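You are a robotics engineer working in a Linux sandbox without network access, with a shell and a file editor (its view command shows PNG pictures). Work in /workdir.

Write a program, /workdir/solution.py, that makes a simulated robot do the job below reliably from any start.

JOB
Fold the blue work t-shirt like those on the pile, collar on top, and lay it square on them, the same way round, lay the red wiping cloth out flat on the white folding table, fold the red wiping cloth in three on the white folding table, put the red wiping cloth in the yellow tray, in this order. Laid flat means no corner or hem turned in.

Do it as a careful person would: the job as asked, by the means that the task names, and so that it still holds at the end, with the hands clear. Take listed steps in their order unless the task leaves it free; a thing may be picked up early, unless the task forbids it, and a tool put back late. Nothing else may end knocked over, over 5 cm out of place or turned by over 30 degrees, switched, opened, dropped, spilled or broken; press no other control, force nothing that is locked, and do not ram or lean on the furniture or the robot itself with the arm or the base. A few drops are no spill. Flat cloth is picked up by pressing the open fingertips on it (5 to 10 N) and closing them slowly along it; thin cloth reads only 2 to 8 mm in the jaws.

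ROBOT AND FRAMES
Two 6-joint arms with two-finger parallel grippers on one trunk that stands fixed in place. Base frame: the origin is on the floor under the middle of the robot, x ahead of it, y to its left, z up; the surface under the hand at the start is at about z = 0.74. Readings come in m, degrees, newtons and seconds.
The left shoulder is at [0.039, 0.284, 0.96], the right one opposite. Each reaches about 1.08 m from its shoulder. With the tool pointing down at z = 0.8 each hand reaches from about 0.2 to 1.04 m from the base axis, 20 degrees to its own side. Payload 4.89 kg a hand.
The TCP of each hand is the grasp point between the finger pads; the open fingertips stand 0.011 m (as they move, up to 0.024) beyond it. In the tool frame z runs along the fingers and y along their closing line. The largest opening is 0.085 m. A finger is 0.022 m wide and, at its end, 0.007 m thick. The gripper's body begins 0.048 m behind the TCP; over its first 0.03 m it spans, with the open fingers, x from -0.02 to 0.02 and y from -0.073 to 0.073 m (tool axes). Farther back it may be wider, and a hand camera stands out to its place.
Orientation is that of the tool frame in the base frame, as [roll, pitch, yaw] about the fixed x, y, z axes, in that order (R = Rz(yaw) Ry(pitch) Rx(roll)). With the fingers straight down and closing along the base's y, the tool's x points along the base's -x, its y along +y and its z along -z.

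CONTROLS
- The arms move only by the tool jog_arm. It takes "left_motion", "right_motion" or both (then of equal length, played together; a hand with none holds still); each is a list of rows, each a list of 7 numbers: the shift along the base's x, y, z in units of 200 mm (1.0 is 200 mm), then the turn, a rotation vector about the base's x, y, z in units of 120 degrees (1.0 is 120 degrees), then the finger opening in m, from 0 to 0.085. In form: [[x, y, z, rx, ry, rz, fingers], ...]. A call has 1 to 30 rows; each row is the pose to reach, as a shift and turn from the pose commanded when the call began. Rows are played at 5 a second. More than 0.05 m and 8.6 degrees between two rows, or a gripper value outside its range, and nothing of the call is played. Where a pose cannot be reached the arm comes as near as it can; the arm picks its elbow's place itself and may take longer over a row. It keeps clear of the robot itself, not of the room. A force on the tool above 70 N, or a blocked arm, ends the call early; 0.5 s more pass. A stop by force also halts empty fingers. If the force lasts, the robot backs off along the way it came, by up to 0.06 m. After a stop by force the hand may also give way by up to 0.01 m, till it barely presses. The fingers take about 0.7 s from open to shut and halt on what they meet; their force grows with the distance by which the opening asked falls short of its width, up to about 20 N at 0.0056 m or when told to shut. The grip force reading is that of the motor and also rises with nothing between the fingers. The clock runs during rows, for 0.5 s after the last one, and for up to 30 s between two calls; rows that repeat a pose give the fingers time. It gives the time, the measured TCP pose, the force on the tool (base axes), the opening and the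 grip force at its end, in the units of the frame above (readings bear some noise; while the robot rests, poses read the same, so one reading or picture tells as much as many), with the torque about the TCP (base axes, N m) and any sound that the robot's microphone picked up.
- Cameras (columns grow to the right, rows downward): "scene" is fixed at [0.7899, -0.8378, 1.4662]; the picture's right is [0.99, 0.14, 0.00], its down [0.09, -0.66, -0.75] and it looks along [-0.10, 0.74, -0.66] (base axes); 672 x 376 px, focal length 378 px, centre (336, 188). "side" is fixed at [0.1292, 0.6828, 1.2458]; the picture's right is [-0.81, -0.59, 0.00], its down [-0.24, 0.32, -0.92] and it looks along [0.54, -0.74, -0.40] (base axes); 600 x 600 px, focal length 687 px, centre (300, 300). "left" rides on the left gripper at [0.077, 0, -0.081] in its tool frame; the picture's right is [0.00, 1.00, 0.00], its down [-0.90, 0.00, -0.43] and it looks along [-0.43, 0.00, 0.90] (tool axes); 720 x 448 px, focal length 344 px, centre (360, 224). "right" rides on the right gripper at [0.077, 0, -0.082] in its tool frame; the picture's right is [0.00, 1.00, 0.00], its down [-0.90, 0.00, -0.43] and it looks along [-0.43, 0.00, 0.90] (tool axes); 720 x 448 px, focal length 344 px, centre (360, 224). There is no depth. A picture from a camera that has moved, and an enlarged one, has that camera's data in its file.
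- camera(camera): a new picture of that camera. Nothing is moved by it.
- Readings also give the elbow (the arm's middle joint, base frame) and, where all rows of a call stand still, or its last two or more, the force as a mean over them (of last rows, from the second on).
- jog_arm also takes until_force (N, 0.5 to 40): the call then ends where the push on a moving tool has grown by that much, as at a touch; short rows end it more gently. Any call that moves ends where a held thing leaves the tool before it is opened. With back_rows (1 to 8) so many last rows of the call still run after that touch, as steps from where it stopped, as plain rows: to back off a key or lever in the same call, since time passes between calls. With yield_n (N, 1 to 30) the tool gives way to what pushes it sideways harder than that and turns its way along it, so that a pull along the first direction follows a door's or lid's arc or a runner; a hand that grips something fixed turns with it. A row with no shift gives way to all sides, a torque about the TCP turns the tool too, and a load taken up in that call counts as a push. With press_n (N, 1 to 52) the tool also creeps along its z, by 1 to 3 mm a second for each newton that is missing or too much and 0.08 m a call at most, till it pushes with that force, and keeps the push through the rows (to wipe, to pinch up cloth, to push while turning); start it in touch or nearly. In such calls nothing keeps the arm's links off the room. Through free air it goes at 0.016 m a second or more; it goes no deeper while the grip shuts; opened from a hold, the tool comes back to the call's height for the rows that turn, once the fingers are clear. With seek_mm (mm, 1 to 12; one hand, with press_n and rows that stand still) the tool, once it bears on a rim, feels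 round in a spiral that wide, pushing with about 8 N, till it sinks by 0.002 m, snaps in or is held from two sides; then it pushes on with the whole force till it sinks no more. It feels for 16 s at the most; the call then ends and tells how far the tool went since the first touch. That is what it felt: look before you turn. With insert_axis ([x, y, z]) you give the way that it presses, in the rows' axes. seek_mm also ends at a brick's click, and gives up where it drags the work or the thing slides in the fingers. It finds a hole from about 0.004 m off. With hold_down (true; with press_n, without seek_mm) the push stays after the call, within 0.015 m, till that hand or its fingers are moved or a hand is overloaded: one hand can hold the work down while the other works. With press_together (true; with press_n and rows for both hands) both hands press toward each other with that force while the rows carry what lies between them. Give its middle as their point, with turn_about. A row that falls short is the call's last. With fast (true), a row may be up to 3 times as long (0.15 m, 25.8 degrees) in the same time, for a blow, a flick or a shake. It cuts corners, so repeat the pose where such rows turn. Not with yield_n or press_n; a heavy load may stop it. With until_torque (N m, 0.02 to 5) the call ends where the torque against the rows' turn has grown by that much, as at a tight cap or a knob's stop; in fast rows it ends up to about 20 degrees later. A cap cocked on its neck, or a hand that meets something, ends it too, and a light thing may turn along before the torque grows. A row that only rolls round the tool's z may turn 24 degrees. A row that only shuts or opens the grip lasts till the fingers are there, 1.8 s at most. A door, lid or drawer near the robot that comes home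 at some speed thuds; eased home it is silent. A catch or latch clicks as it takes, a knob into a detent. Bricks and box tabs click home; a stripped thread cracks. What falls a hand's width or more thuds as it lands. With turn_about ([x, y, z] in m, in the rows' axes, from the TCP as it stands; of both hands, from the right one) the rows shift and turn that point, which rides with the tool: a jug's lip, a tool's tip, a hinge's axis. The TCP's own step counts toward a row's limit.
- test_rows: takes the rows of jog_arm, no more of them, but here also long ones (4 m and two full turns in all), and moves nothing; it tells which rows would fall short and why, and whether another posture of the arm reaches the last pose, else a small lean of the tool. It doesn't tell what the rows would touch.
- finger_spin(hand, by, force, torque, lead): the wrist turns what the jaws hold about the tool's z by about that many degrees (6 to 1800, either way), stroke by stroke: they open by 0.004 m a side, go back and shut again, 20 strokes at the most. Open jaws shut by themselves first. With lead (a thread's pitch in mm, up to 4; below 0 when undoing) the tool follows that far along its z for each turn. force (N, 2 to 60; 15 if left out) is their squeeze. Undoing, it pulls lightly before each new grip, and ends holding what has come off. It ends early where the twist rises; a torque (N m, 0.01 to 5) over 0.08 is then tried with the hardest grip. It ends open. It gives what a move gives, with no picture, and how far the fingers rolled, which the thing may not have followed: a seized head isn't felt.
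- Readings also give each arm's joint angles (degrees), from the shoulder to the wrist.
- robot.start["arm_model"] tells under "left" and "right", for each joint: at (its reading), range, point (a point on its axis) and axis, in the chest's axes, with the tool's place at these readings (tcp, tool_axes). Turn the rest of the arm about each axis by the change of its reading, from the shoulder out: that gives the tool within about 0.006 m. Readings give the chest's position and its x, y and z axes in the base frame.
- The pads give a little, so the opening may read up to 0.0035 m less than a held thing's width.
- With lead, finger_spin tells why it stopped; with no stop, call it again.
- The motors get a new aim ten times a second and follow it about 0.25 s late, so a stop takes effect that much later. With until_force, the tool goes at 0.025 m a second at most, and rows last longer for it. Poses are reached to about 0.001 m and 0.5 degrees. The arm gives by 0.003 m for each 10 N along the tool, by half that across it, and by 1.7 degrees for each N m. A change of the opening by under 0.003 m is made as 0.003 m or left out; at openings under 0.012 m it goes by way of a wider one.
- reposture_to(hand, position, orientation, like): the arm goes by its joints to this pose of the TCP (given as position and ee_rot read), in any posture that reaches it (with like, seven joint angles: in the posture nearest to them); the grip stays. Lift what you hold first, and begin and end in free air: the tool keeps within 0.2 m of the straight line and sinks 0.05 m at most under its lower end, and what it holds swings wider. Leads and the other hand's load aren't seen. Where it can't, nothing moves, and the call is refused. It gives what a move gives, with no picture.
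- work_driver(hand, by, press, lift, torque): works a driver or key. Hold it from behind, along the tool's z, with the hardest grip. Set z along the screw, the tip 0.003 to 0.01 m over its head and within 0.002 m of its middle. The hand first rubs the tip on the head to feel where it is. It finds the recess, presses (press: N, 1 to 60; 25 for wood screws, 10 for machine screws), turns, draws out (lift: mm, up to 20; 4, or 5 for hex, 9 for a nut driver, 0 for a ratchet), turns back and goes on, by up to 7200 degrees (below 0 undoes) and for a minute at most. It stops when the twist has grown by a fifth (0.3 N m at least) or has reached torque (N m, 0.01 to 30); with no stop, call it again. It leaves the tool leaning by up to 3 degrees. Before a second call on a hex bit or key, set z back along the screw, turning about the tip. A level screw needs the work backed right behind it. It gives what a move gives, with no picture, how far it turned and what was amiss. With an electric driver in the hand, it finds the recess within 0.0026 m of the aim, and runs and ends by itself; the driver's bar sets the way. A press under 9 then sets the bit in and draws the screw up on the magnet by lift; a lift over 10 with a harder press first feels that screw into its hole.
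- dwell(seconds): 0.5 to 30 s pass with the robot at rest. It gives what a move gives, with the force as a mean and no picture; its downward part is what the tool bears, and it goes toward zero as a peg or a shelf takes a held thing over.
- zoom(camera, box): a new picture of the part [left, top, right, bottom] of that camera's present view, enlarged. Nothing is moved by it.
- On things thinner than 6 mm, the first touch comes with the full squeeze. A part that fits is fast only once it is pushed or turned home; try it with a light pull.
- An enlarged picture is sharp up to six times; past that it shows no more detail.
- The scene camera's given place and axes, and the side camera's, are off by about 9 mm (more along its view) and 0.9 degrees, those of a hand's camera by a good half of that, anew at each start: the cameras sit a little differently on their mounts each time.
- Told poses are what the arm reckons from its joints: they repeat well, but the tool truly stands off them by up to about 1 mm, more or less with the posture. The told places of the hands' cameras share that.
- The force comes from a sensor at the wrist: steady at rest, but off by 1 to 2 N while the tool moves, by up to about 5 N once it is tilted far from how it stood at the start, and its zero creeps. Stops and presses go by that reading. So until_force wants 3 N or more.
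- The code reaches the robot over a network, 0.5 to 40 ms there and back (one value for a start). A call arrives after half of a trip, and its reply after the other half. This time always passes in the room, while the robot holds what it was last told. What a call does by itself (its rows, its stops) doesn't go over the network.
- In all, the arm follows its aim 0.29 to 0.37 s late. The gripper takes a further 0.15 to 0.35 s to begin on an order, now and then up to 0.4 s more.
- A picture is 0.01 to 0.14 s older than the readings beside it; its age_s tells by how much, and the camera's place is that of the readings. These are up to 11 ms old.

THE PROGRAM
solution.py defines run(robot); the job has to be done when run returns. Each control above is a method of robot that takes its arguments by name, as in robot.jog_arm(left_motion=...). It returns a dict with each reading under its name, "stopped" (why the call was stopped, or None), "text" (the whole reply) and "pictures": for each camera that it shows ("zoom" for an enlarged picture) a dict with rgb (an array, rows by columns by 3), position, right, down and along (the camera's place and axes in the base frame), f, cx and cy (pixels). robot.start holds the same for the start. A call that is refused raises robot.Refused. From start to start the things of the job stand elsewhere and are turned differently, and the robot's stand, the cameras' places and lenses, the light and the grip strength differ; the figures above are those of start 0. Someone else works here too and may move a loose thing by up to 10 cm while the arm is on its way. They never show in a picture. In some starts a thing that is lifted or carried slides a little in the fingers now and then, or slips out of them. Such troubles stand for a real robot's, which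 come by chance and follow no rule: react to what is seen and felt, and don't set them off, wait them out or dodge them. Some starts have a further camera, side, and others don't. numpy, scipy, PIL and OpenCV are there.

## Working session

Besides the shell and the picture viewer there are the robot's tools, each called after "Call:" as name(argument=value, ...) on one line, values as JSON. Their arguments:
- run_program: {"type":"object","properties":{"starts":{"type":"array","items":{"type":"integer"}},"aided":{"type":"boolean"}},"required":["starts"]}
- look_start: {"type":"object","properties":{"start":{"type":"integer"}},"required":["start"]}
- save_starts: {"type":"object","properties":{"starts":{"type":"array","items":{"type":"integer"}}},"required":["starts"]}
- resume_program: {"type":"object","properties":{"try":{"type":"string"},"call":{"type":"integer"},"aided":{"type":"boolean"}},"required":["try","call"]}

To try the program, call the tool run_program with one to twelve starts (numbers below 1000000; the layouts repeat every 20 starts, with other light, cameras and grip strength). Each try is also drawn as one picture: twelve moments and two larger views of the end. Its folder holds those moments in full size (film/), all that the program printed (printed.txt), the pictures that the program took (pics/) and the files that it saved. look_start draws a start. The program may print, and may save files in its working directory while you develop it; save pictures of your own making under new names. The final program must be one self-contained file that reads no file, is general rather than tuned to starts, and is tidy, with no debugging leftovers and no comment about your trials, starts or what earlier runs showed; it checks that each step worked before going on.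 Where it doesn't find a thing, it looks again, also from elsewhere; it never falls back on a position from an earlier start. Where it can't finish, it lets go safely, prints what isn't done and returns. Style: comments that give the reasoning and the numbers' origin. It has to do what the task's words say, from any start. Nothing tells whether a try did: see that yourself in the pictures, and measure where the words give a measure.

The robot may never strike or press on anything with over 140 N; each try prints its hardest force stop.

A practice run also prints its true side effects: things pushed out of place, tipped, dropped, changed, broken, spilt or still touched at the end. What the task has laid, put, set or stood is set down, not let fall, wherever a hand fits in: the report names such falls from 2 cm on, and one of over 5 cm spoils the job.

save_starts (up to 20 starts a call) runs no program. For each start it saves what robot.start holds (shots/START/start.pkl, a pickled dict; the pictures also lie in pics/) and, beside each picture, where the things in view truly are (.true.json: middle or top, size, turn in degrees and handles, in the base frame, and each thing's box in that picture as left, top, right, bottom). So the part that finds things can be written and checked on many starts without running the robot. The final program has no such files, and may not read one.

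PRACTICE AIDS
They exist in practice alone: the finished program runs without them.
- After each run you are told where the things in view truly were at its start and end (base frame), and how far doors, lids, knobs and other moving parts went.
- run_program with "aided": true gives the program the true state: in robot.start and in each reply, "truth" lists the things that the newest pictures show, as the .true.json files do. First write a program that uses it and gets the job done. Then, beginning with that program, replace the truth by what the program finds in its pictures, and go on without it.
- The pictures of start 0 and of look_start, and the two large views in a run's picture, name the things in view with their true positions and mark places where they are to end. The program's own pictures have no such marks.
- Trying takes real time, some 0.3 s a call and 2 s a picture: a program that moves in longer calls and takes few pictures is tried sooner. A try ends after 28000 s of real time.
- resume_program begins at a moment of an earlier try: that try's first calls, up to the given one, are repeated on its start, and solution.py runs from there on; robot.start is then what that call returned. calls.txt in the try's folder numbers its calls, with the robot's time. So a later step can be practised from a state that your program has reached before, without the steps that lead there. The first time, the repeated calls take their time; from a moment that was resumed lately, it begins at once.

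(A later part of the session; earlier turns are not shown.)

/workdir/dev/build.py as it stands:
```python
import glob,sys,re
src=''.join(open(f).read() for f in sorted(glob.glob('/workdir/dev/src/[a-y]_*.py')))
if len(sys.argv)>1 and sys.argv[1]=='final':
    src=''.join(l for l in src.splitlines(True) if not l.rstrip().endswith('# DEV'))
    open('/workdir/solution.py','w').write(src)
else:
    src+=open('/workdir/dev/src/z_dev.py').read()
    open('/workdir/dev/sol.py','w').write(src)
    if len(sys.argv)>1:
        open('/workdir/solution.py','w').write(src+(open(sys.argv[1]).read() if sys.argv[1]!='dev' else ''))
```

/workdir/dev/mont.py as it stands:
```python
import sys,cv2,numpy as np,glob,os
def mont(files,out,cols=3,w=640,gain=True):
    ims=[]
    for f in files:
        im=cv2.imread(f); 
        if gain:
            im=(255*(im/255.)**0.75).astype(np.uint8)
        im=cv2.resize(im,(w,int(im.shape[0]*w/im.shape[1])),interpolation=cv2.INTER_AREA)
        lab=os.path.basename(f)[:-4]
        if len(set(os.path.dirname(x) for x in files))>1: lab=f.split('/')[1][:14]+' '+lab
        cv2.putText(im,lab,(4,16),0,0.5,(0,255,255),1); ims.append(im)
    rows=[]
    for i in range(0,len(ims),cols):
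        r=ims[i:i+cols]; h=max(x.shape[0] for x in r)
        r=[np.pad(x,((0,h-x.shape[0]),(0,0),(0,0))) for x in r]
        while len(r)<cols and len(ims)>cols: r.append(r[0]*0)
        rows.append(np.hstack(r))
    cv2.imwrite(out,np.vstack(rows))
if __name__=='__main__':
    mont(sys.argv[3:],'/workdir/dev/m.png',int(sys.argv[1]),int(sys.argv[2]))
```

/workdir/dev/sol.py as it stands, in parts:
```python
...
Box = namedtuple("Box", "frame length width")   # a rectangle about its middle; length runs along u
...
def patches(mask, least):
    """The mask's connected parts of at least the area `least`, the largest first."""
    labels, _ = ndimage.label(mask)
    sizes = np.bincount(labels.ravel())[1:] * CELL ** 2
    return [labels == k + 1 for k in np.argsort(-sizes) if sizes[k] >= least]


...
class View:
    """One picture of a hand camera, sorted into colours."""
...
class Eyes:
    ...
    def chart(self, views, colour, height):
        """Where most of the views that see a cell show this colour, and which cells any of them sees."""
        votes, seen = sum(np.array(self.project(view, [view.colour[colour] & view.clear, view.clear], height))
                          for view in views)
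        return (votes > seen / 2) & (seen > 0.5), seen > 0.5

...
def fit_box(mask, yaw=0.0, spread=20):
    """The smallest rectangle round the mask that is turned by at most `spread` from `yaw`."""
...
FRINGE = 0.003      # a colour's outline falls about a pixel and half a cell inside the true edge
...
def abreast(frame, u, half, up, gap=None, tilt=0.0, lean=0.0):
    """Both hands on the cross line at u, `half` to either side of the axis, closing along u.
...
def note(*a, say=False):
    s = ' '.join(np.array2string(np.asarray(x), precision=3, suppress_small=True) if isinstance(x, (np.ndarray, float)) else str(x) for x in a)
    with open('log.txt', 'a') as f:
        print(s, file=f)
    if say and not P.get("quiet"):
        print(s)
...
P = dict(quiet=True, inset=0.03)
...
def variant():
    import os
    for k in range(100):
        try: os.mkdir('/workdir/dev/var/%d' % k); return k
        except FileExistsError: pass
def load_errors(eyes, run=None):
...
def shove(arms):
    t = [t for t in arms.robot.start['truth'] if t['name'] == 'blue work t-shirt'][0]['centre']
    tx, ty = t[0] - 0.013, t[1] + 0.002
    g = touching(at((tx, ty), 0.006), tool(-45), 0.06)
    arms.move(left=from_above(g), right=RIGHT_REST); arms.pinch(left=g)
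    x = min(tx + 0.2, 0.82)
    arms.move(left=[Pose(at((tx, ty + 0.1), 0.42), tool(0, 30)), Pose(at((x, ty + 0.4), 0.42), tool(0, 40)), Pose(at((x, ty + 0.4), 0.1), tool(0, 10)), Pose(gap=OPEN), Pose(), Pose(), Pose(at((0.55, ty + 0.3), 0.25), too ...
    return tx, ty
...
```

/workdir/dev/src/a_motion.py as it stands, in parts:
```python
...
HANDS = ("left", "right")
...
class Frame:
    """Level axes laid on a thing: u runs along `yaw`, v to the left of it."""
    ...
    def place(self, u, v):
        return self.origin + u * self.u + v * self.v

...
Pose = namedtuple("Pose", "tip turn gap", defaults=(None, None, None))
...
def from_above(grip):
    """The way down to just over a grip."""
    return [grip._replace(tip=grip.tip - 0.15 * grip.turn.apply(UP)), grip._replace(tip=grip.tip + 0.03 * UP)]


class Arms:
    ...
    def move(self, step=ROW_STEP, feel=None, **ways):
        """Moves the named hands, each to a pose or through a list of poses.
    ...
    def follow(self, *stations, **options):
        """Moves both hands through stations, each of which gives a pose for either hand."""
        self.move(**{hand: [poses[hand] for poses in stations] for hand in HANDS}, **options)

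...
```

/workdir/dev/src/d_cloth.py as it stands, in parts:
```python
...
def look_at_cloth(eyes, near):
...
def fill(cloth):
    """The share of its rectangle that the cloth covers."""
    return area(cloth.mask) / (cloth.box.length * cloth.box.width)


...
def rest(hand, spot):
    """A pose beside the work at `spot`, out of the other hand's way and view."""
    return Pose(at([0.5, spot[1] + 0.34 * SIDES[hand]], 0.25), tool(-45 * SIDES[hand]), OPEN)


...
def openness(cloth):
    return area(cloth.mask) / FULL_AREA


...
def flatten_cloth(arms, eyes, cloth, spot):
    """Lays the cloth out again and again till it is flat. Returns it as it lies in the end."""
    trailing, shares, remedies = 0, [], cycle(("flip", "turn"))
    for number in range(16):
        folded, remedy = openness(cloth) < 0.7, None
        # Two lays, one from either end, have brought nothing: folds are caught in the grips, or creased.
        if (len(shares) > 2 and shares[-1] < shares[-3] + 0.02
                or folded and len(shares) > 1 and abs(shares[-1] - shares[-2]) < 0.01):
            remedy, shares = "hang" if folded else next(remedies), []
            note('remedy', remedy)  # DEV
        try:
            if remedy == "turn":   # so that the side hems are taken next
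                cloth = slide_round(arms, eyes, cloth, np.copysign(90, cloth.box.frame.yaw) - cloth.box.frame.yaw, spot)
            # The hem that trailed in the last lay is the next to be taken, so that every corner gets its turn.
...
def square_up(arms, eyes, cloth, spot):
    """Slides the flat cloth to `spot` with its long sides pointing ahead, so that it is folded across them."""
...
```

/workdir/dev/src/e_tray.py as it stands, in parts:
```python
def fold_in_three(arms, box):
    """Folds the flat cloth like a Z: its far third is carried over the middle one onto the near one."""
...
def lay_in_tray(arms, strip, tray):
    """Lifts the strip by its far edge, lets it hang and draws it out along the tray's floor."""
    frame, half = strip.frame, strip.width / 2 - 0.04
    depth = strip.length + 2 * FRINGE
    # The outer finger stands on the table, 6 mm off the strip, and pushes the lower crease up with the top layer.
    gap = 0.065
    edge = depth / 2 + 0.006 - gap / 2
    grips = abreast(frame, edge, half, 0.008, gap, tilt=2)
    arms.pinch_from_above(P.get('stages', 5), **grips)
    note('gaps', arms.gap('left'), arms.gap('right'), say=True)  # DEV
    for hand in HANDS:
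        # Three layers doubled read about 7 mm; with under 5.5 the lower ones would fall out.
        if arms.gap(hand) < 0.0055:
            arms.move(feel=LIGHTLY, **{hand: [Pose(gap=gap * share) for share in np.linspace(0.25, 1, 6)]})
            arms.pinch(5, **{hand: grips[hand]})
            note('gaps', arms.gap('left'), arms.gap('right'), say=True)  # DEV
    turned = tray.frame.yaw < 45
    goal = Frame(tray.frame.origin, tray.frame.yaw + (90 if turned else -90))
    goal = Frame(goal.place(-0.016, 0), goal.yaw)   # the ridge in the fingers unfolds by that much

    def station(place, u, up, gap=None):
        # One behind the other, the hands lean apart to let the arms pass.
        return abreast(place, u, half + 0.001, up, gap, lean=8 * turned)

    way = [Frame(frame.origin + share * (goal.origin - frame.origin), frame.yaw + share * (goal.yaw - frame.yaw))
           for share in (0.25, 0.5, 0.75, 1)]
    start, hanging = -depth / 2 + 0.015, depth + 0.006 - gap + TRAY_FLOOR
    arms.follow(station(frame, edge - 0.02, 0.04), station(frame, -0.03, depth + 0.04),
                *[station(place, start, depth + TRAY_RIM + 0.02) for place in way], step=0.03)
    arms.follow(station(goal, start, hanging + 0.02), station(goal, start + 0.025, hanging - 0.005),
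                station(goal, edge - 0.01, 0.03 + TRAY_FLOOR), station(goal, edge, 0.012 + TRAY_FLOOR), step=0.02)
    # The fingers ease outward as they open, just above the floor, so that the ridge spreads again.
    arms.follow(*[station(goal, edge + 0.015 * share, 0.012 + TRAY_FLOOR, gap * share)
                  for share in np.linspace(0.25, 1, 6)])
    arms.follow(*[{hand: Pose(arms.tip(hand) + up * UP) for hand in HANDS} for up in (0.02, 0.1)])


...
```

```bash
cd /workdir; cut -c1-200 runs/076_start31/log.txt | grep -v TRUTH | head -9; python3 dev/mont.py 2 600 $(ls runs/076_start31/pics/*right.png | tail -1) runs/076_start31/film/$(ls runs/076_start31/film | sed -n 7p)
```

```text
163.1 real   4 rows 20 l [0.483 0.155 0.77 ] err 0.000 F [-0.3, -0.1, -0.3] gap 0.0647 r [ 0.483 -0.033  0.771] err 0.001 F [-0.2, -0.3, 0.6] gap 0.0660   
164.1 real   1 rows  2 l [0.483 0.155 0.741] err 0.000 F [0.5, 0.1, -1.1] gap 0.0647 r [ 0.484 -0.033  0.741] err 0.001 F [-0.2, -0.3, 0.5] gap 0.0660   
170.9 real  38 rows  3 l [0.484 0.155 0.742] err 0.001 F [0.8, -1.6, 7.3] gap 0.0085 r [ 0.485 -0.032  0.742] err 0.002 F [-0.2, 1.0, 6.8] gap 0.0029 {'press_n': 7, 'insert_axis': [0, 0, -1]}  
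gaps 0.009 0.003
174.1 real  20 rows  6 r [ 0.483 -0.033  0.735] err 0.007 F [0.1, -0.2, 1.4] gap 0.0657 {'press_n': 4, 'insert_axis': [0, 0, -1]}  
174.8 real   4 rows  1 r [ 0.483 -0.033  0.74 ] err 0.001 F [0.1, -0.4, 0.1] gap 0.0657   
182.4 real  34 rows  6 r [ 0.484 -0.032  0.742] err 0.003 F [0.9, 0.5, 7.1] gap 0.0064 {'press_n': 7, 'insert_axis': [0, 0, -1]}  
gaps 0.008 0.006
188.2 real  22 rows 25 l [ 0.583 -0.263  0.903] err 0.003 F [-0.3, 0.3, -1.3] gap 0.0072 r [ 0.774 -0.277  0.902] err 0.004 F [0.0, -0.2, 0.2] gap 0.0023   
```

View /workdir/dev/m.png

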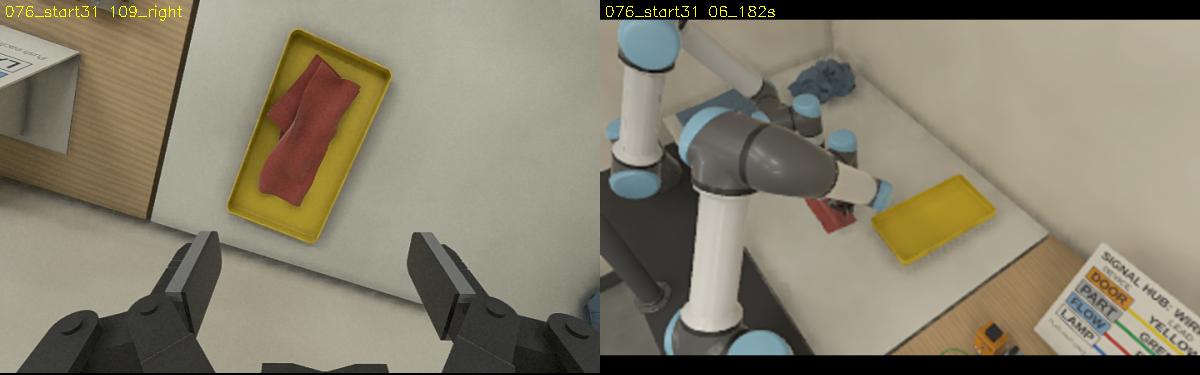

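```bash
cd /workdir; grep -h "press_n': 7" runs/072_start2[5-9]/log.txt runs/072_start3[345]/log.txt | awk '{$1=$2=$3=$4="";print}' | sed 's/err [0-9.]*//g; s/{.*//' | grep " r " | cut -c1-150 | head -40; python3 - <<'E'
import pickle,glob
f=glob.glob('/workdir/shots/*/start.pkl')[:1]
print(f)
E
cat runs/076_start31/calls.txt | tail -14
```

```text
    3 r [0.439 0.009 0.744]  F [-1.9, 0.1, 7.3] gap 0.0023 
    3 l [0.612 0.157 0.744]  F [1.3, -1.9, 7.4] gap 0.0035 r [ 0.648 -0.049 0.744]  F [0.4, 2.0, 6.7] gap 0.0031 
    3 l [0.605 0.148 0.741]  F [-0.7, 0.9, 6.9] gap 0.0020 r [ 0.603 -0.031 0.741]  F [0.7, 0.4, 7.3] gap 0.0023 
    3 l [0.481 0.157 0.742]  F [0.7, -0.5, 7.0] gap 0.0074 r [ 0.478 -0.031 0.742]  F [0.7, 1.0, 6.6] gap 0.0070 
    3 l [0.478 0.155 0.743]  F [0.6, -4.4, 7.0] gap 0.0070 r [ 0.474 -0.03 0.743]  F [-0.9, 3.8, 6.6] gap 0.0043 
    3 l [0.474 0.157 0.744]  F [1.2, 0.3, 7.3] gap 0.0082 r [ 0.47 -0.031 0.741]  F [-0.6, 1.0, 6.5] gap 0.0133 
    3 r [0.443 0.057 0.745]  F [0.0, 0.8, 6.6] gap 0.0021 
    3 l [0.596 0.156 0.742]  F [1.5, -0.7, 7.8] gap 0.0021 r [ 0.609 -0.019 0.74 ]  F [0.8, 0.2, 6.8] gap 0.0023 
    3 l [0.47 0.152 0.743]  F [0.8, -1.6, 7.1] gap 0.0073 r [ 0.485 -0.033 0.742]  F [-1.6, -0.3, 7.0] gap 0.0081 
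    3 r [0.632 0.136 0.744]  F [0.1, -0.1, 6.7] gap 0.0028 
    3 l [0.606 0.153 0.742]  F [1.0, 0.4, 5.6] gap 0.0020 r [ 0.6 -0.027 0.742]  F [0.4, 0.0, 8.0] gap 0.0020 
    3 l [0.483 0.165 0.743]  F [-1.3, 0.7, 7.4] gap 0.0076 r [ 0.484 -0.024 0.743]  F [0.5, 0.9, 6.3] gap 0.0080 
    3 r [0.453 0.073 0.746]  F [0.2, -0.1, 7.7] gap 0.0024 
    3 l [0.606 0.06 0.743]  F [-0.5, -1.8, 6.2] gap 0.0035 r [ 0.557 -0.143 0.744]  F [-0.6, -0.2, 6.8] gap 0.0024 
    3 l [0.615 0.143 0.741]  F [1.1, -0.2, 8.3] gap 0.0020 r [ 0.6 -0.034 0.742]  F [0.0, 0.1, 8.6] gap 0.0020 
    3 l [0.492 0.157 0.742]  F [-1.8, 0.9, 6.8] gap 0.0073 r [ 0.475 -0.027 0.742]  F [1.1, 1.1, 7.1] gap 0.0084 
    3 l [ 0.434 -0.188 0.743]  F [-0.7, 1.8, 7.9] gap 0.0031 r [ 0.53 -0.282 0.744]  F [-0.5, 0.5, 6.7] gap 0.0037 
    3 l [0.602 0.155 0.741]  F [0.9, 0.5, 8.1] gap 0.0056 r [ 0.603 -0.026 0.74 ]  F [0.1, 0.2, 5.6] gap 0.0053 
    3 l [0.484 0.158 0.742]  F [-0.7, -0.9, 7.8] gap 0.0081 r [ 0.482 -0.03 0.742]  F [-1.1, -0.5, 6.6] gap 0.0071 
    3 l [ 0.434 -0.188 0.742]  F [-0.4, 1.1, 7.0] gap 0.0024 r [ 0.531 -0.284 0.744]  F [-0.2, 0.5, 6.8] gap 0.0033 
    3 l [ 0.401 -0.045 0.744]  F [-0.2, 0.0, 5.9] gap 0.0024 r [ 0.421 -0.204 0.744]  F [-0.8, -0.3, 10.2] gap 0.0108 
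    3 l [0.606 0.135 0.741]  F [0.8, -0.2, 5.6] gap 0.0024 r [ 0.607 -0.047 0.741]  F [-2.0, -1.4, 9.1] gap 0.0020 
    3 l [0.486 0.137 0.742]  F [1.9, 0.4, 6.1] gap 0.0044 r [ 0.48 -0.051 0.742]  F [-1.4, 2.0, 7.5] gap 0.0077 
    3 l [0.482 0.136 0.742]  F [0.8, 0.0, 7.7] gap 0.0064 r [ 0.477 -0.05 0.743]  F [-0.9, 2.6, 6.4] gap 0.0068 
    3 l [0.476 0.137 0.743]  F [0.4, 0.6, 5.7] gap 0.0077 r [ 0.473 -0.05 0.742]  F [1.7, -1.1, 6.7] gap 0.0068 
    3 l [ 0.584 -0.138 0.744]  F [-0.7, 1.5, 8.2] gap 0.0019 r [ 0.68 -0.232 0.745]  F [-2.1, 0.4, 8.2] gap 0.0034 
    3 l [0.506 0.036 0.743]  F [0.8, -0.3, 7.1] gap 0.0027 r [ 0.545 -0.136 0.744]  F [-0.1, -0.1, 7.0] gap 0.0027 
    3 l [0.694 0.145 0.741]  F [0.9, -0.4, 7.5] gap 0.0027 r [ 0.695 -0.033 0.741]  F [0.9, 0.5, 7.0] gap 0.0019 
    3 l [0.572 0.149 0.742]  F [0.4, -0.2, 6.4] gap 0.0065 r [ 0.571 -0.037 0.743]  F [-0.6, 1.2, 6.2] gap 0.0072 
    3 l [0.568 0.149 0.742]  F [-1.8, -1.3, 8.6] gap 0.0027 r [ 0.568 -0.037 0.743]  F [-0.1, 2.0, 6.5] gap 0.0125 
    3 l [0.564 0.148 0.743]  F [0.3, -1.8, 7.6] gap 0.0072 r [ 0.565 -0.036 0.742]  F [0.4, 0.6, 8.0] gap 0.0110 
    3 l [ 0.535 -0.088 0.743]  F [-0.3, -0.5, 6.7] gap 0.0029 r [ 0.631 -0.181 0.745]  F [-1.4, -0.7, 6.9] gap 0.0032 
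    3 l [0.719 0.135 0.746]  F [0.4, -2.8, 7.4] gap 0.0029 r [ 0.676 -0.03 0.744]  F [1.3, 2.6, 8.0] gap 0.0036 
    3 l [0.448 0.11 0.744]  F [0.8, -3.1, 3.1] gap 0.0022 r [ 0.455 -0.049 0.743]  F [-0.5, 2.8, 6.3] gap 0.0032 
    3 l [0.648 0.147 0.741]  F [-1.5, 0.5, 6.6] gap 0.0022 r [ 0.651 -0.031 0.741]  F [1.0, -0.2, 5.5] gap 0.0022 
    3 l [0.526 0.151 0.743]  F [0.6, -2.8, 6.8] gap 0.0076 r [ 0.529 -0.036 0.742]  F [0.2, 0.2, 7.5] gap 0.0076 
['/workdir/shots/3/start.pkl']
70 158.3 s camera
71 163.1 s jog_arm
72 164.1 s jog_arm
73 170.9 s jog_arm
74 174.1 s jog_arm
75 174.8 s jog_arm
76 182.4 s jog_arm
77 188.2 s jog_arm
78 191.2 s jog_arm
79 193.0 s jog_arm
80 194.2 s jog_arm
81 197.4 s jog_arm
82 199.8 s jog_arm
83 199.8 s camera
```

```bash
cd /workdir/dev; cat > e11.py <<'E'

@guarded
def run(arms, eyes):
    load_errors(eyes); P['quiet'] = False
    view = View('right', arms.robot.start['pictures']['right'])
    mask, seen = eyes.chart([view], 'red', 0.003)
    strip = fit_box(patches(ndimage.binary_fill_holes(mask), 0)[0], 0, 45)
    frame, half = strip.frame, strip.width / 2 - 0.04
    depth = strip.length + 2 * FRINGE
    gap = 0.065
    edge = depth / 2 + 0.006 - gap / 2
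    TILT = 4
    grips = abreast(frame, edge, half, 0.008, gap, tilt=TILT)
    arms.move(**{hand: from_above(pose) for hand, pose in grips.items()})
    arms.move(step=0.025, **grips)
    arms.move(feel=dict(press_n=7, insert_axis=[0, 0, -1]), **{h: [Pose(gap=g) for g in [gap, gap/2, 0]] for h in HANDS})
    print(arms.gap('left'), arms.gap('right'))
    def pics():
        for h in HANDS: arms.robot.zoom(camera=h, box=[180, 200, 540, 424])
    pics()
    arms.follow(abreast(frame, edge, half, 0.02), abreast(frame, edge-0.02, half, 0.13))
    print(arms.gap('left'), arms.gap('right'))
E
python3 build.py e11.py
```

```text
(no output)
```

Call:
resume_program(try="072_start31", call=70, aided=true)

```text
start 31: the program ran to its end; ended at 169 s after 6 calls; force stops 0; side effects: wiper is still touched; picture: runs/077_start31/film.png
truly, at the start (base frame, m): blue work t-shirt middle [0.568, 0.16, 0.742], its own corners (two of the hem, then the upper outer ends) [[0.201, 0.409, 0.742], [0.201, -0.089, 0.742], [0.75, -0.202, 0.741], [0.75, 0.522, 0.741]], the middle of its top edge [0.882, 0.16, 0.742], 100% lying open; red wiping cloth middle [0.433, -0.21, 0.756], its own corners [[0.372, -0.156, 0.741], [0.326, -0.246, 0.741], [0.564, -0.249, 0.741], [0.429, -0.102, 0.741]], 34% lying open; white folding table top [0.555, 0.162, 0.74], turned 90.0 degrees; wiper tray top [0.735, -0.417, 0.744], turned -94.0 degrees; yellow tray middle [0.735, -0.417, 0.755], turned -94.0 degrees
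truly, at the end (base frame, m): blue work t-shirt middle [0.76, 0.563, 0.78], its own corners (two of the hem, then the upper outer ends) [[0.722, 0.525, 0.741], [0.783, 0.608, 0.741], [0.809, 0.558, 0.741], [0.662, 0.671, 0.741]], the middle of its top edge [0.829, 0.58, 0.742], 14% lying open; red wiping cloth middle [0.459, 0.065, 0.853], its own corners [[0.442, 0.198, 0.812], [0.485, -0.062, 0.792], [0.466, -0.042, 0.886], [0.473, 0.186, 0.882]], 18% lying open; white folding table top [0.555, 0.162, 0.74], turned 90.0 degrees; wiper tray top [0.684, -0.21, 0.744], turned -94.0 degrees; yellow tray middle [0.684, -0.21, 0.755], turned -94.0 degrees
0.006 0.0081
0.0044 0.0081
```

```bash
cd /workdir/dev; ls -la e*.py | cut -c25-; cat e6.py | head -70; grep -l "def lay_in_tray\|def carry\|hammock" ../runs/0[2-5]*/solution.py | tr '\n' ' '
```

```text
  386 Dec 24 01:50 e1.py
  329 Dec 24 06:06 e10.py
 1001 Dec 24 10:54 e11.py
  952 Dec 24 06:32 e12.py
 1923 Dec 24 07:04 e13.py
 1189 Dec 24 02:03 e2.py
  282 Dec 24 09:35 e3.py
 3939 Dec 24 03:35 e4.py
 2873 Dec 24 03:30 e4lib.py
 1353 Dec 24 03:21 e5.py
  647 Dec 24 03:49 e6.py
 2575 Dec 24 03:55 e7.py
 3900 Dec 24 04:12 e8.py
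  776 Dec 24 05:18 e9.py
 2344 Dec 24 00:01 exp_fold1.py
@guarded
def run(arms, eyes):
    load_errors(eyes)
    P.update(dx=0.68, inset=0.04, tilt=22)
    spot = np.array([0.6, 0.0])
    cloth = look_at_cloth(eyes, spot)
    fold_in_three(arms, cloth)
    arms.move(left=rest("left", spot))
    strip = look_at_cloth(eyes, spot - [0.08, 0]).box
    tray = look_at_tray(eyes, np.array([0.86, -0.4]))
    home = tray.frame.origin
    dock = dock_for(tray, strip)
    slide_tray(arms, tray, dock)
    tray = look_at_tray(eyes, dock)
    lay_in_tray(arms, strip, tray)
    arms.move(left=rest("left", spot))
    tray = look_at_tray(eyes, dock)
    slide_tray(arms, tray, home)
    look_at_cloth(eyes, home)
../runs/024_start14/solution.py ../runs/025_start14/solution.py ../runs/027_start14/solution.py ../runs/028_start14/solution.py ../runs/029_start14/solution.py ../runs/030_start14/solution.py ../runs/031_start14/solution.py ../runs/032_start14/solution.py ../runs/033_start14/solution.py ../runs/034_start14/solution.py ../runs/035_start14/solution.py ../runs/036_start14/solution.py ../runs/037_start14/solution.py ../runs/038_start14/solution.py ../runs/039_start14/solution.py ../runs/040_start14/solution.py ../runs/042_start14/solution.py ../runs/043_start14/solution.py ../runs/044_start14/solution.py ../runs/045_start14/solution.py ../runs/046_start14/solution.py ../runs/047_start14/solution.py ../runs/048_start14/solution.py ../runs/049_start14/solution.py ../runs/050_start14/solution.py ../runs/051_start14/solution.py ../runs/052_start14/solution.py ../runs/053_start15/solution.py ../runs/053_start8/solution.py ../runs/053_start9/solution.py ../runs/054_start15/solution.py ../runs/055_start15/solution.py ../runs/056_start15/solution.py ../runs/057_start106/solution.py ../runs/057_start107/solution.py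 ../runs/057_start110/solution.py ../runs/057_start112/solution.py ../runs/057_start113/solution.py ../runs/057_start114/solution.py ../runs/058_start107/solution.py ../runs/059_start0/solution.py ../runs/059_start1/solution.py ../runs/059_start10/solution.py ../runs/059_start11/solution.py ../runs/059_start2/solution.py ../runs/059_start3/solution.py ../runs/059_start4/solution.py ../runs/059_start5/solution.py ../runs/059_start6/solution.py ../runs/059_start7/solution.py ../runs/059_start8/solution.py ../runs/059_start9/solution.py 
```

```bash
cd /workdir/runs; for r in 024 025 027 028 029 030 031 032 033 034 035 036 037 038 039 040; do echo "$r: $(grep -A1 "def lay_in_tray\|def carry" ${r}_start14/solution.py | grep '"""' | tail -1 | cut -c1-130) | $(grep "P.update" ${r}_start14/solution.py | tail -1| cut -c1-100) | $(grep "press_n': [0-9]*" ${r}_start14/log.txt | tail -1 | grep -o 'gap [0-9.]*' | tr '\n' ' ')"; done; cat ../dev/e5.py | head -30
```

```text
024:  |  | gap 0.0036 gap 0.0023 
025:  |  | gap 0.0036 gap 0.0032 
027:  |  | gap 0.0048 gap 0.0036 
028:  |  | gap 0.0029 gap 0.0032 
029:  |  | gap 0.0036 gap 0.0040 
030:  |     V = [dict(), dict(off=0.008), dict(short=True, inset=0.03, a=3, b=3), dict(turn=1)][variant()];  | gap 0.0036 gap 0.0040 
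031:  |     V = [dict(), dict(off=0.008), dict(short=True, inset=0.03, a=3, b=3), dict(turn=1)][variant()];  | gap 0.0023 gap 0.0029 
032:  |     V = [dict(), dict(off=0.008), dict(short=True, inset=0.03, a=3, b=3), dict(turn=1)][variant()];  | gap 0.0040 gap 0.0036 
033:  |     V = [dict(), dict(off=0.008), dict(short=True, inset=0.03, a=3, b=3), dict(turn=1)][variant()];  | 
034:  |     P.update(a=0, b=0) | gap 0.0023 
035:  |     V = [dict(), dict(d=0.087), dict(d=0.099), dict(S, d=0.095), dict(S, d=0.088), dict(S, d=0.081)] | gap 0.0023 gap 0.0023 
036:  |     V = [dict(), dict(d=0.087), dict(d=0.099), dict(S, d=0.095), dict(S, d=0.088), dict(S, d=0.081)] | gap 0.0023 gap 0.0020 
037:  |     V = [dict(), dict(d=0.087), dict(d=0.099), dict(S, d=0.095), dict(S, d=0.088), dict(S, d=0.081)] | gap 0.0000 gap 0.0016 
038:  |     V = [dict(), dict(d=0.087), dict(d=0.099), dict(S, d=0.095), dict(S, d=0.088), dict(S, d=0.081)] | gap 0.0029 gap 0.0023 
039:  |     V = [dict(), dict(d=0.087), dict(d=0.099), dict(S, d=0.095), dict(S, d=0.088), dict(S, d=0.081)] | gap 0.0029 gap 0.0023 
040:  |     V = [dict(), dict(d=0.087), dict(d=0.099), dict(S, d=0.095), dict(S, d=0.088), dict(S, d=0.081)] | gap 0.0029 gap 0.0023 
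def abreast(frame, u, half, up, tilt=0.0, a=12, b=20):
    swing = Rotation.from_rotvec(tilt * np.r_[frame.v, 0], degrees=True)
    return {hand: Pose(at(frame.place(u, side * half), up), swing * tool(frame.yaw - 90 * side, a - b * side * frame.v[0]), 0.04) for hand, side in zip(HANDS, (1, -1))}
def test(arms, stations):
    m = {h + '_motion': [arms._encode(arms.pose(h), s[h]) for s in stations] for h in HANDS}
    t = arms.robot.test_rows(**m)['text']
    return 'ok' if 'every row is in reach' in t and len(t) < 60 else t[:330].replace('\n', ' ')
@guarded
def run(arms, eyes):
    f0 = Frame((0.6, 0), 0)
    arms.move(**abreast(f0, 0, 0.11, 0.2))
    for name, c, yaw, way in (('C', (0.61, 0), 90, -1), ('C', (0.61, 0.08), 90, -1), ('A', (0.61, 0), 90, 1), ('B', (0.61, 0), -90, -1), ('B', (0.61, 0.08), -90, -1), ('Atray', (0.75, -0.33), 90, 1), ('Atray', (0.68, -0.33), 90, 1)):
        f = Frame(c, yaw); mid = Frame(c, yaw / 2)
        for a, b in ((12, 20), (20, 12), (12, 5)):
            st = [abreast(mid, 0, 0.105, 0.2, 0, a, b)] + [abreast(f, way * u, 0.105, up, way * t, a, b) for u, up, t in (((-0.045, 0.15, 0), (-0.045, 0, 0), (0.1, 0.02, 35), (0.125, 0.06, 35), (0.125, 0.14, 35)) if name != 'Atray' else ((0.02, 0.15, 15), (0.1, 0.02, 35), (0.125, 0.06, 35), (0.125, 0.14, 35)))]
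            print(name, c, a, b, test(arms, st))
```

```bash
cd /workdir/dev; cat > e11.py <<'E'

@guarded
def run(arms, eyes):
    load_errors(eyes); P['quiet'] = False
    view = View('right', arms.robot.start['pictures']['right'])
    mask, seen = eyes.chart([view], 'red', 0.003)
    strip = fit_box(patches(ndimage.binary_fill_holes(mask), 0)[0], 0, 45)
    frame, half = strip.frame, strip.width / 2 - 0.04
    depth = strip.length + 2 * FRINGE
    gap = 0.065
    edge = depth / 2 + 0.006 - gap / 2
    grips = abreast(frame, edge, half, 0.008, gap, tilt=2)
    arms.move(**{hand: from_above(pose) for hand, pose in grips.items()})
    arms.move(step=0.025, **grips)
    rows = {h: [Pose()] for h in HANDS}
    for g in (0.052, 0.039, 0.026, 0.013, 0):
        t = abreast(frame, edge, half, 0, tilt=np.degrees(0.0025 / (g + 0.0135)))
        for h in HANDS: rows[h] += [Pose(turn=t[h].turn), Pose(gap=g)]
    arms.move(feel=dict(press_n=7, insert_axis=[0, 0, -1]), **rows)
    print(arms.gap('left'), arms.gap('right'))
    def pics():
        for h in HANDS: arms.robot.zoom(camera=h, box=[180, 200, 540, 424])
    pics()
    arms.follow(abreast(frame, edge, half, 0.02), abreast(frame, edge-0.02, half, 0.13))
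    print(arms.gap('left'), arms.gap('right'))
    pics()
E
python3 build.py e11.py
```

```text
(no output)
```

Call:
resume_program(try="072_start31", call=70, aided=true)

```text
start 31: the program ran to its end; ended at 172 s after 8 calls; force stops 0; side effects: wiper is still touched; picture: runs/078_start31/film.png
truly, at the start (base frame, m): blue work t-shirt middle [0.568, 0.16, 0.742], its own corners (two of the hem, then the upper outer ends) [[0.201, 0.409, 0.742], [0.201, -0.089, 0.742], [0.75, -0.202, 0.741], [0.75, 0.522, 0.741]], the middle of its top edge [0.882, 0.16, 0.742], 100% lying open; red wiping cloth middle [0.433, -0.21, 0.756], its own corners [[0.372, -0.156, 0.741], [0.326, -0.246, 0.741], [0.564, -0.249, 0.741], [0.429, -0.102, 0.741]], 34% lying open; white folding table top [0.555, 0.162, 0.74], turned 90.0 degrees; wiper tray top [0.735, -0.417, 0.744], turned -94.0 degrees; yellow tray middle [0.735, -0.417, 0.755], turned -94.0 degrees
truly, at the end (base frame, m): blue work t-shirt middle [0.76, 0.563, 0.78], its own corners (two of the hem, then the upper outer ends) [[0.722, 0.525, 0.741], [0.783, 0.608, 0.741], [0.809, 0.558, 0.741], [0.662, 0.671, 0.741]], the middle of its top edge [0.829, 0.58, 0.742], 14% lying open; red wiping cloth middle [0.46, 0.06, 0.856], its own corners [[0.484, 0.186, 0.791], [0.471, -0.075, 0.806], [0.468, -0.064, 0.875], [0.468, 0.194, 0.879]], 15% lying open; white folding table top [0.555, 0.162, 0.74], turned 90.0 degrees; wiper tray top [0.684, -0.21, 0.744], turned -94.0 degrees; yellow tray middle [0.684, -0.21, 0.755], turned -94.0 degrees
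0.0075 0.0104
0.0075 0.006
```

```bash
cd /workdir/dev; python3 - <<'E'
p='src/e_tray.py'; s=open(p).read()
a=s.index('    gap = 0.065\n'); b=s.index('    turned = tray.frame.yaw < 45')
s=s[:a]+'''    gap = P['gap']
    edge = depth / 2 + 0.006 - gap / 2
    grips = abreast(frame, edge, half, 0.008, gap, tilt=2)
    arms.move(**{hand: from_above(grip) for hand, grip in grips.items()})
    arms.move(step=0.025, **grips)
    rows = {h: [Pose()] for h in HANDS}
    for g in np.linspace(gap, 0, 6)[1:]:
        t = abreast(frame, edge, half, 0, tilt=np.degrees(0.0025 / (g + 0.0135)))
        for h in HANDS: rows[h] += [Pose(turn=t[h].turn)] * P['sched'] + [Pose(gap=g)]
    arms.move(feel=dict(press_n=7, insert_axis=[0, 0, -1]), **rows)
    note('gaps', arms.gap('left'), arms.gap('right'), say=True)  # DEV
'''+s[b:]
s=s.replace('''    arms.follow(station(goal, start, hanging + 0.02)''','''    note('gaps', arms.gap('left'), arms.gap('right'), say=True)  # DEV
    arms.follow(station(goal, start, hanging + 0.02)''')
open(p,'w').write(s)
p='src/d_cloth.py'; s=open(p).read()
s=s.replace('    for number in range(16):\n','    for number in range(16):\n        if number >= P.get("rounds", 99): break  # DEV\n')
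open(p,'w').write(s)
E
cat > e14.py <<'E'

@guarded
def run(arms, eyes):
    load_errors(eyes); k = variant(); P['rounds'] = 6
    tx,ty=shove(arms)
    spot = np.array([max(0.55,tx-0.067), np.clip(0,ty-0.15,ty+0.05)])
    cloth = flatten_cloth(arms, eyes, look_at_cloth(eyes, np.array([tx-0.12, ty-0.37])), spot)
    if openness(cloth) < 0.95: return
    cloth = square_up(arms, eyes, cloth, np.array([spot[0], max(spot[1], 0.06)]))
    fold_in_three(arms, cloth.box); arms.move(left=rest('left', spot))
    cloth = look_at_cloth(eyes, cloth.box.frame.place(-0.1, 0)); home = cloth.box.frame.origin
    for c in range(6):
        v = (k + c) % 3; note('variant', v)
        P.update([dict(gap=0.065, sched=0), dict(gap=0.065, sched=1), dict(gap=0.078, sched=1)][v])
        lay_in_tray(arms, cloth.box, Box(Frame(home, 90), 0.35, 0.19)); arms.move(left=rest('left', spot))
        cloth = look_at_cloth(eyes, home)
        if fill(cloth) < 0.88: break
E
rm -rf var/*; python3 build.py e14.py
```

```text
(no output)
```

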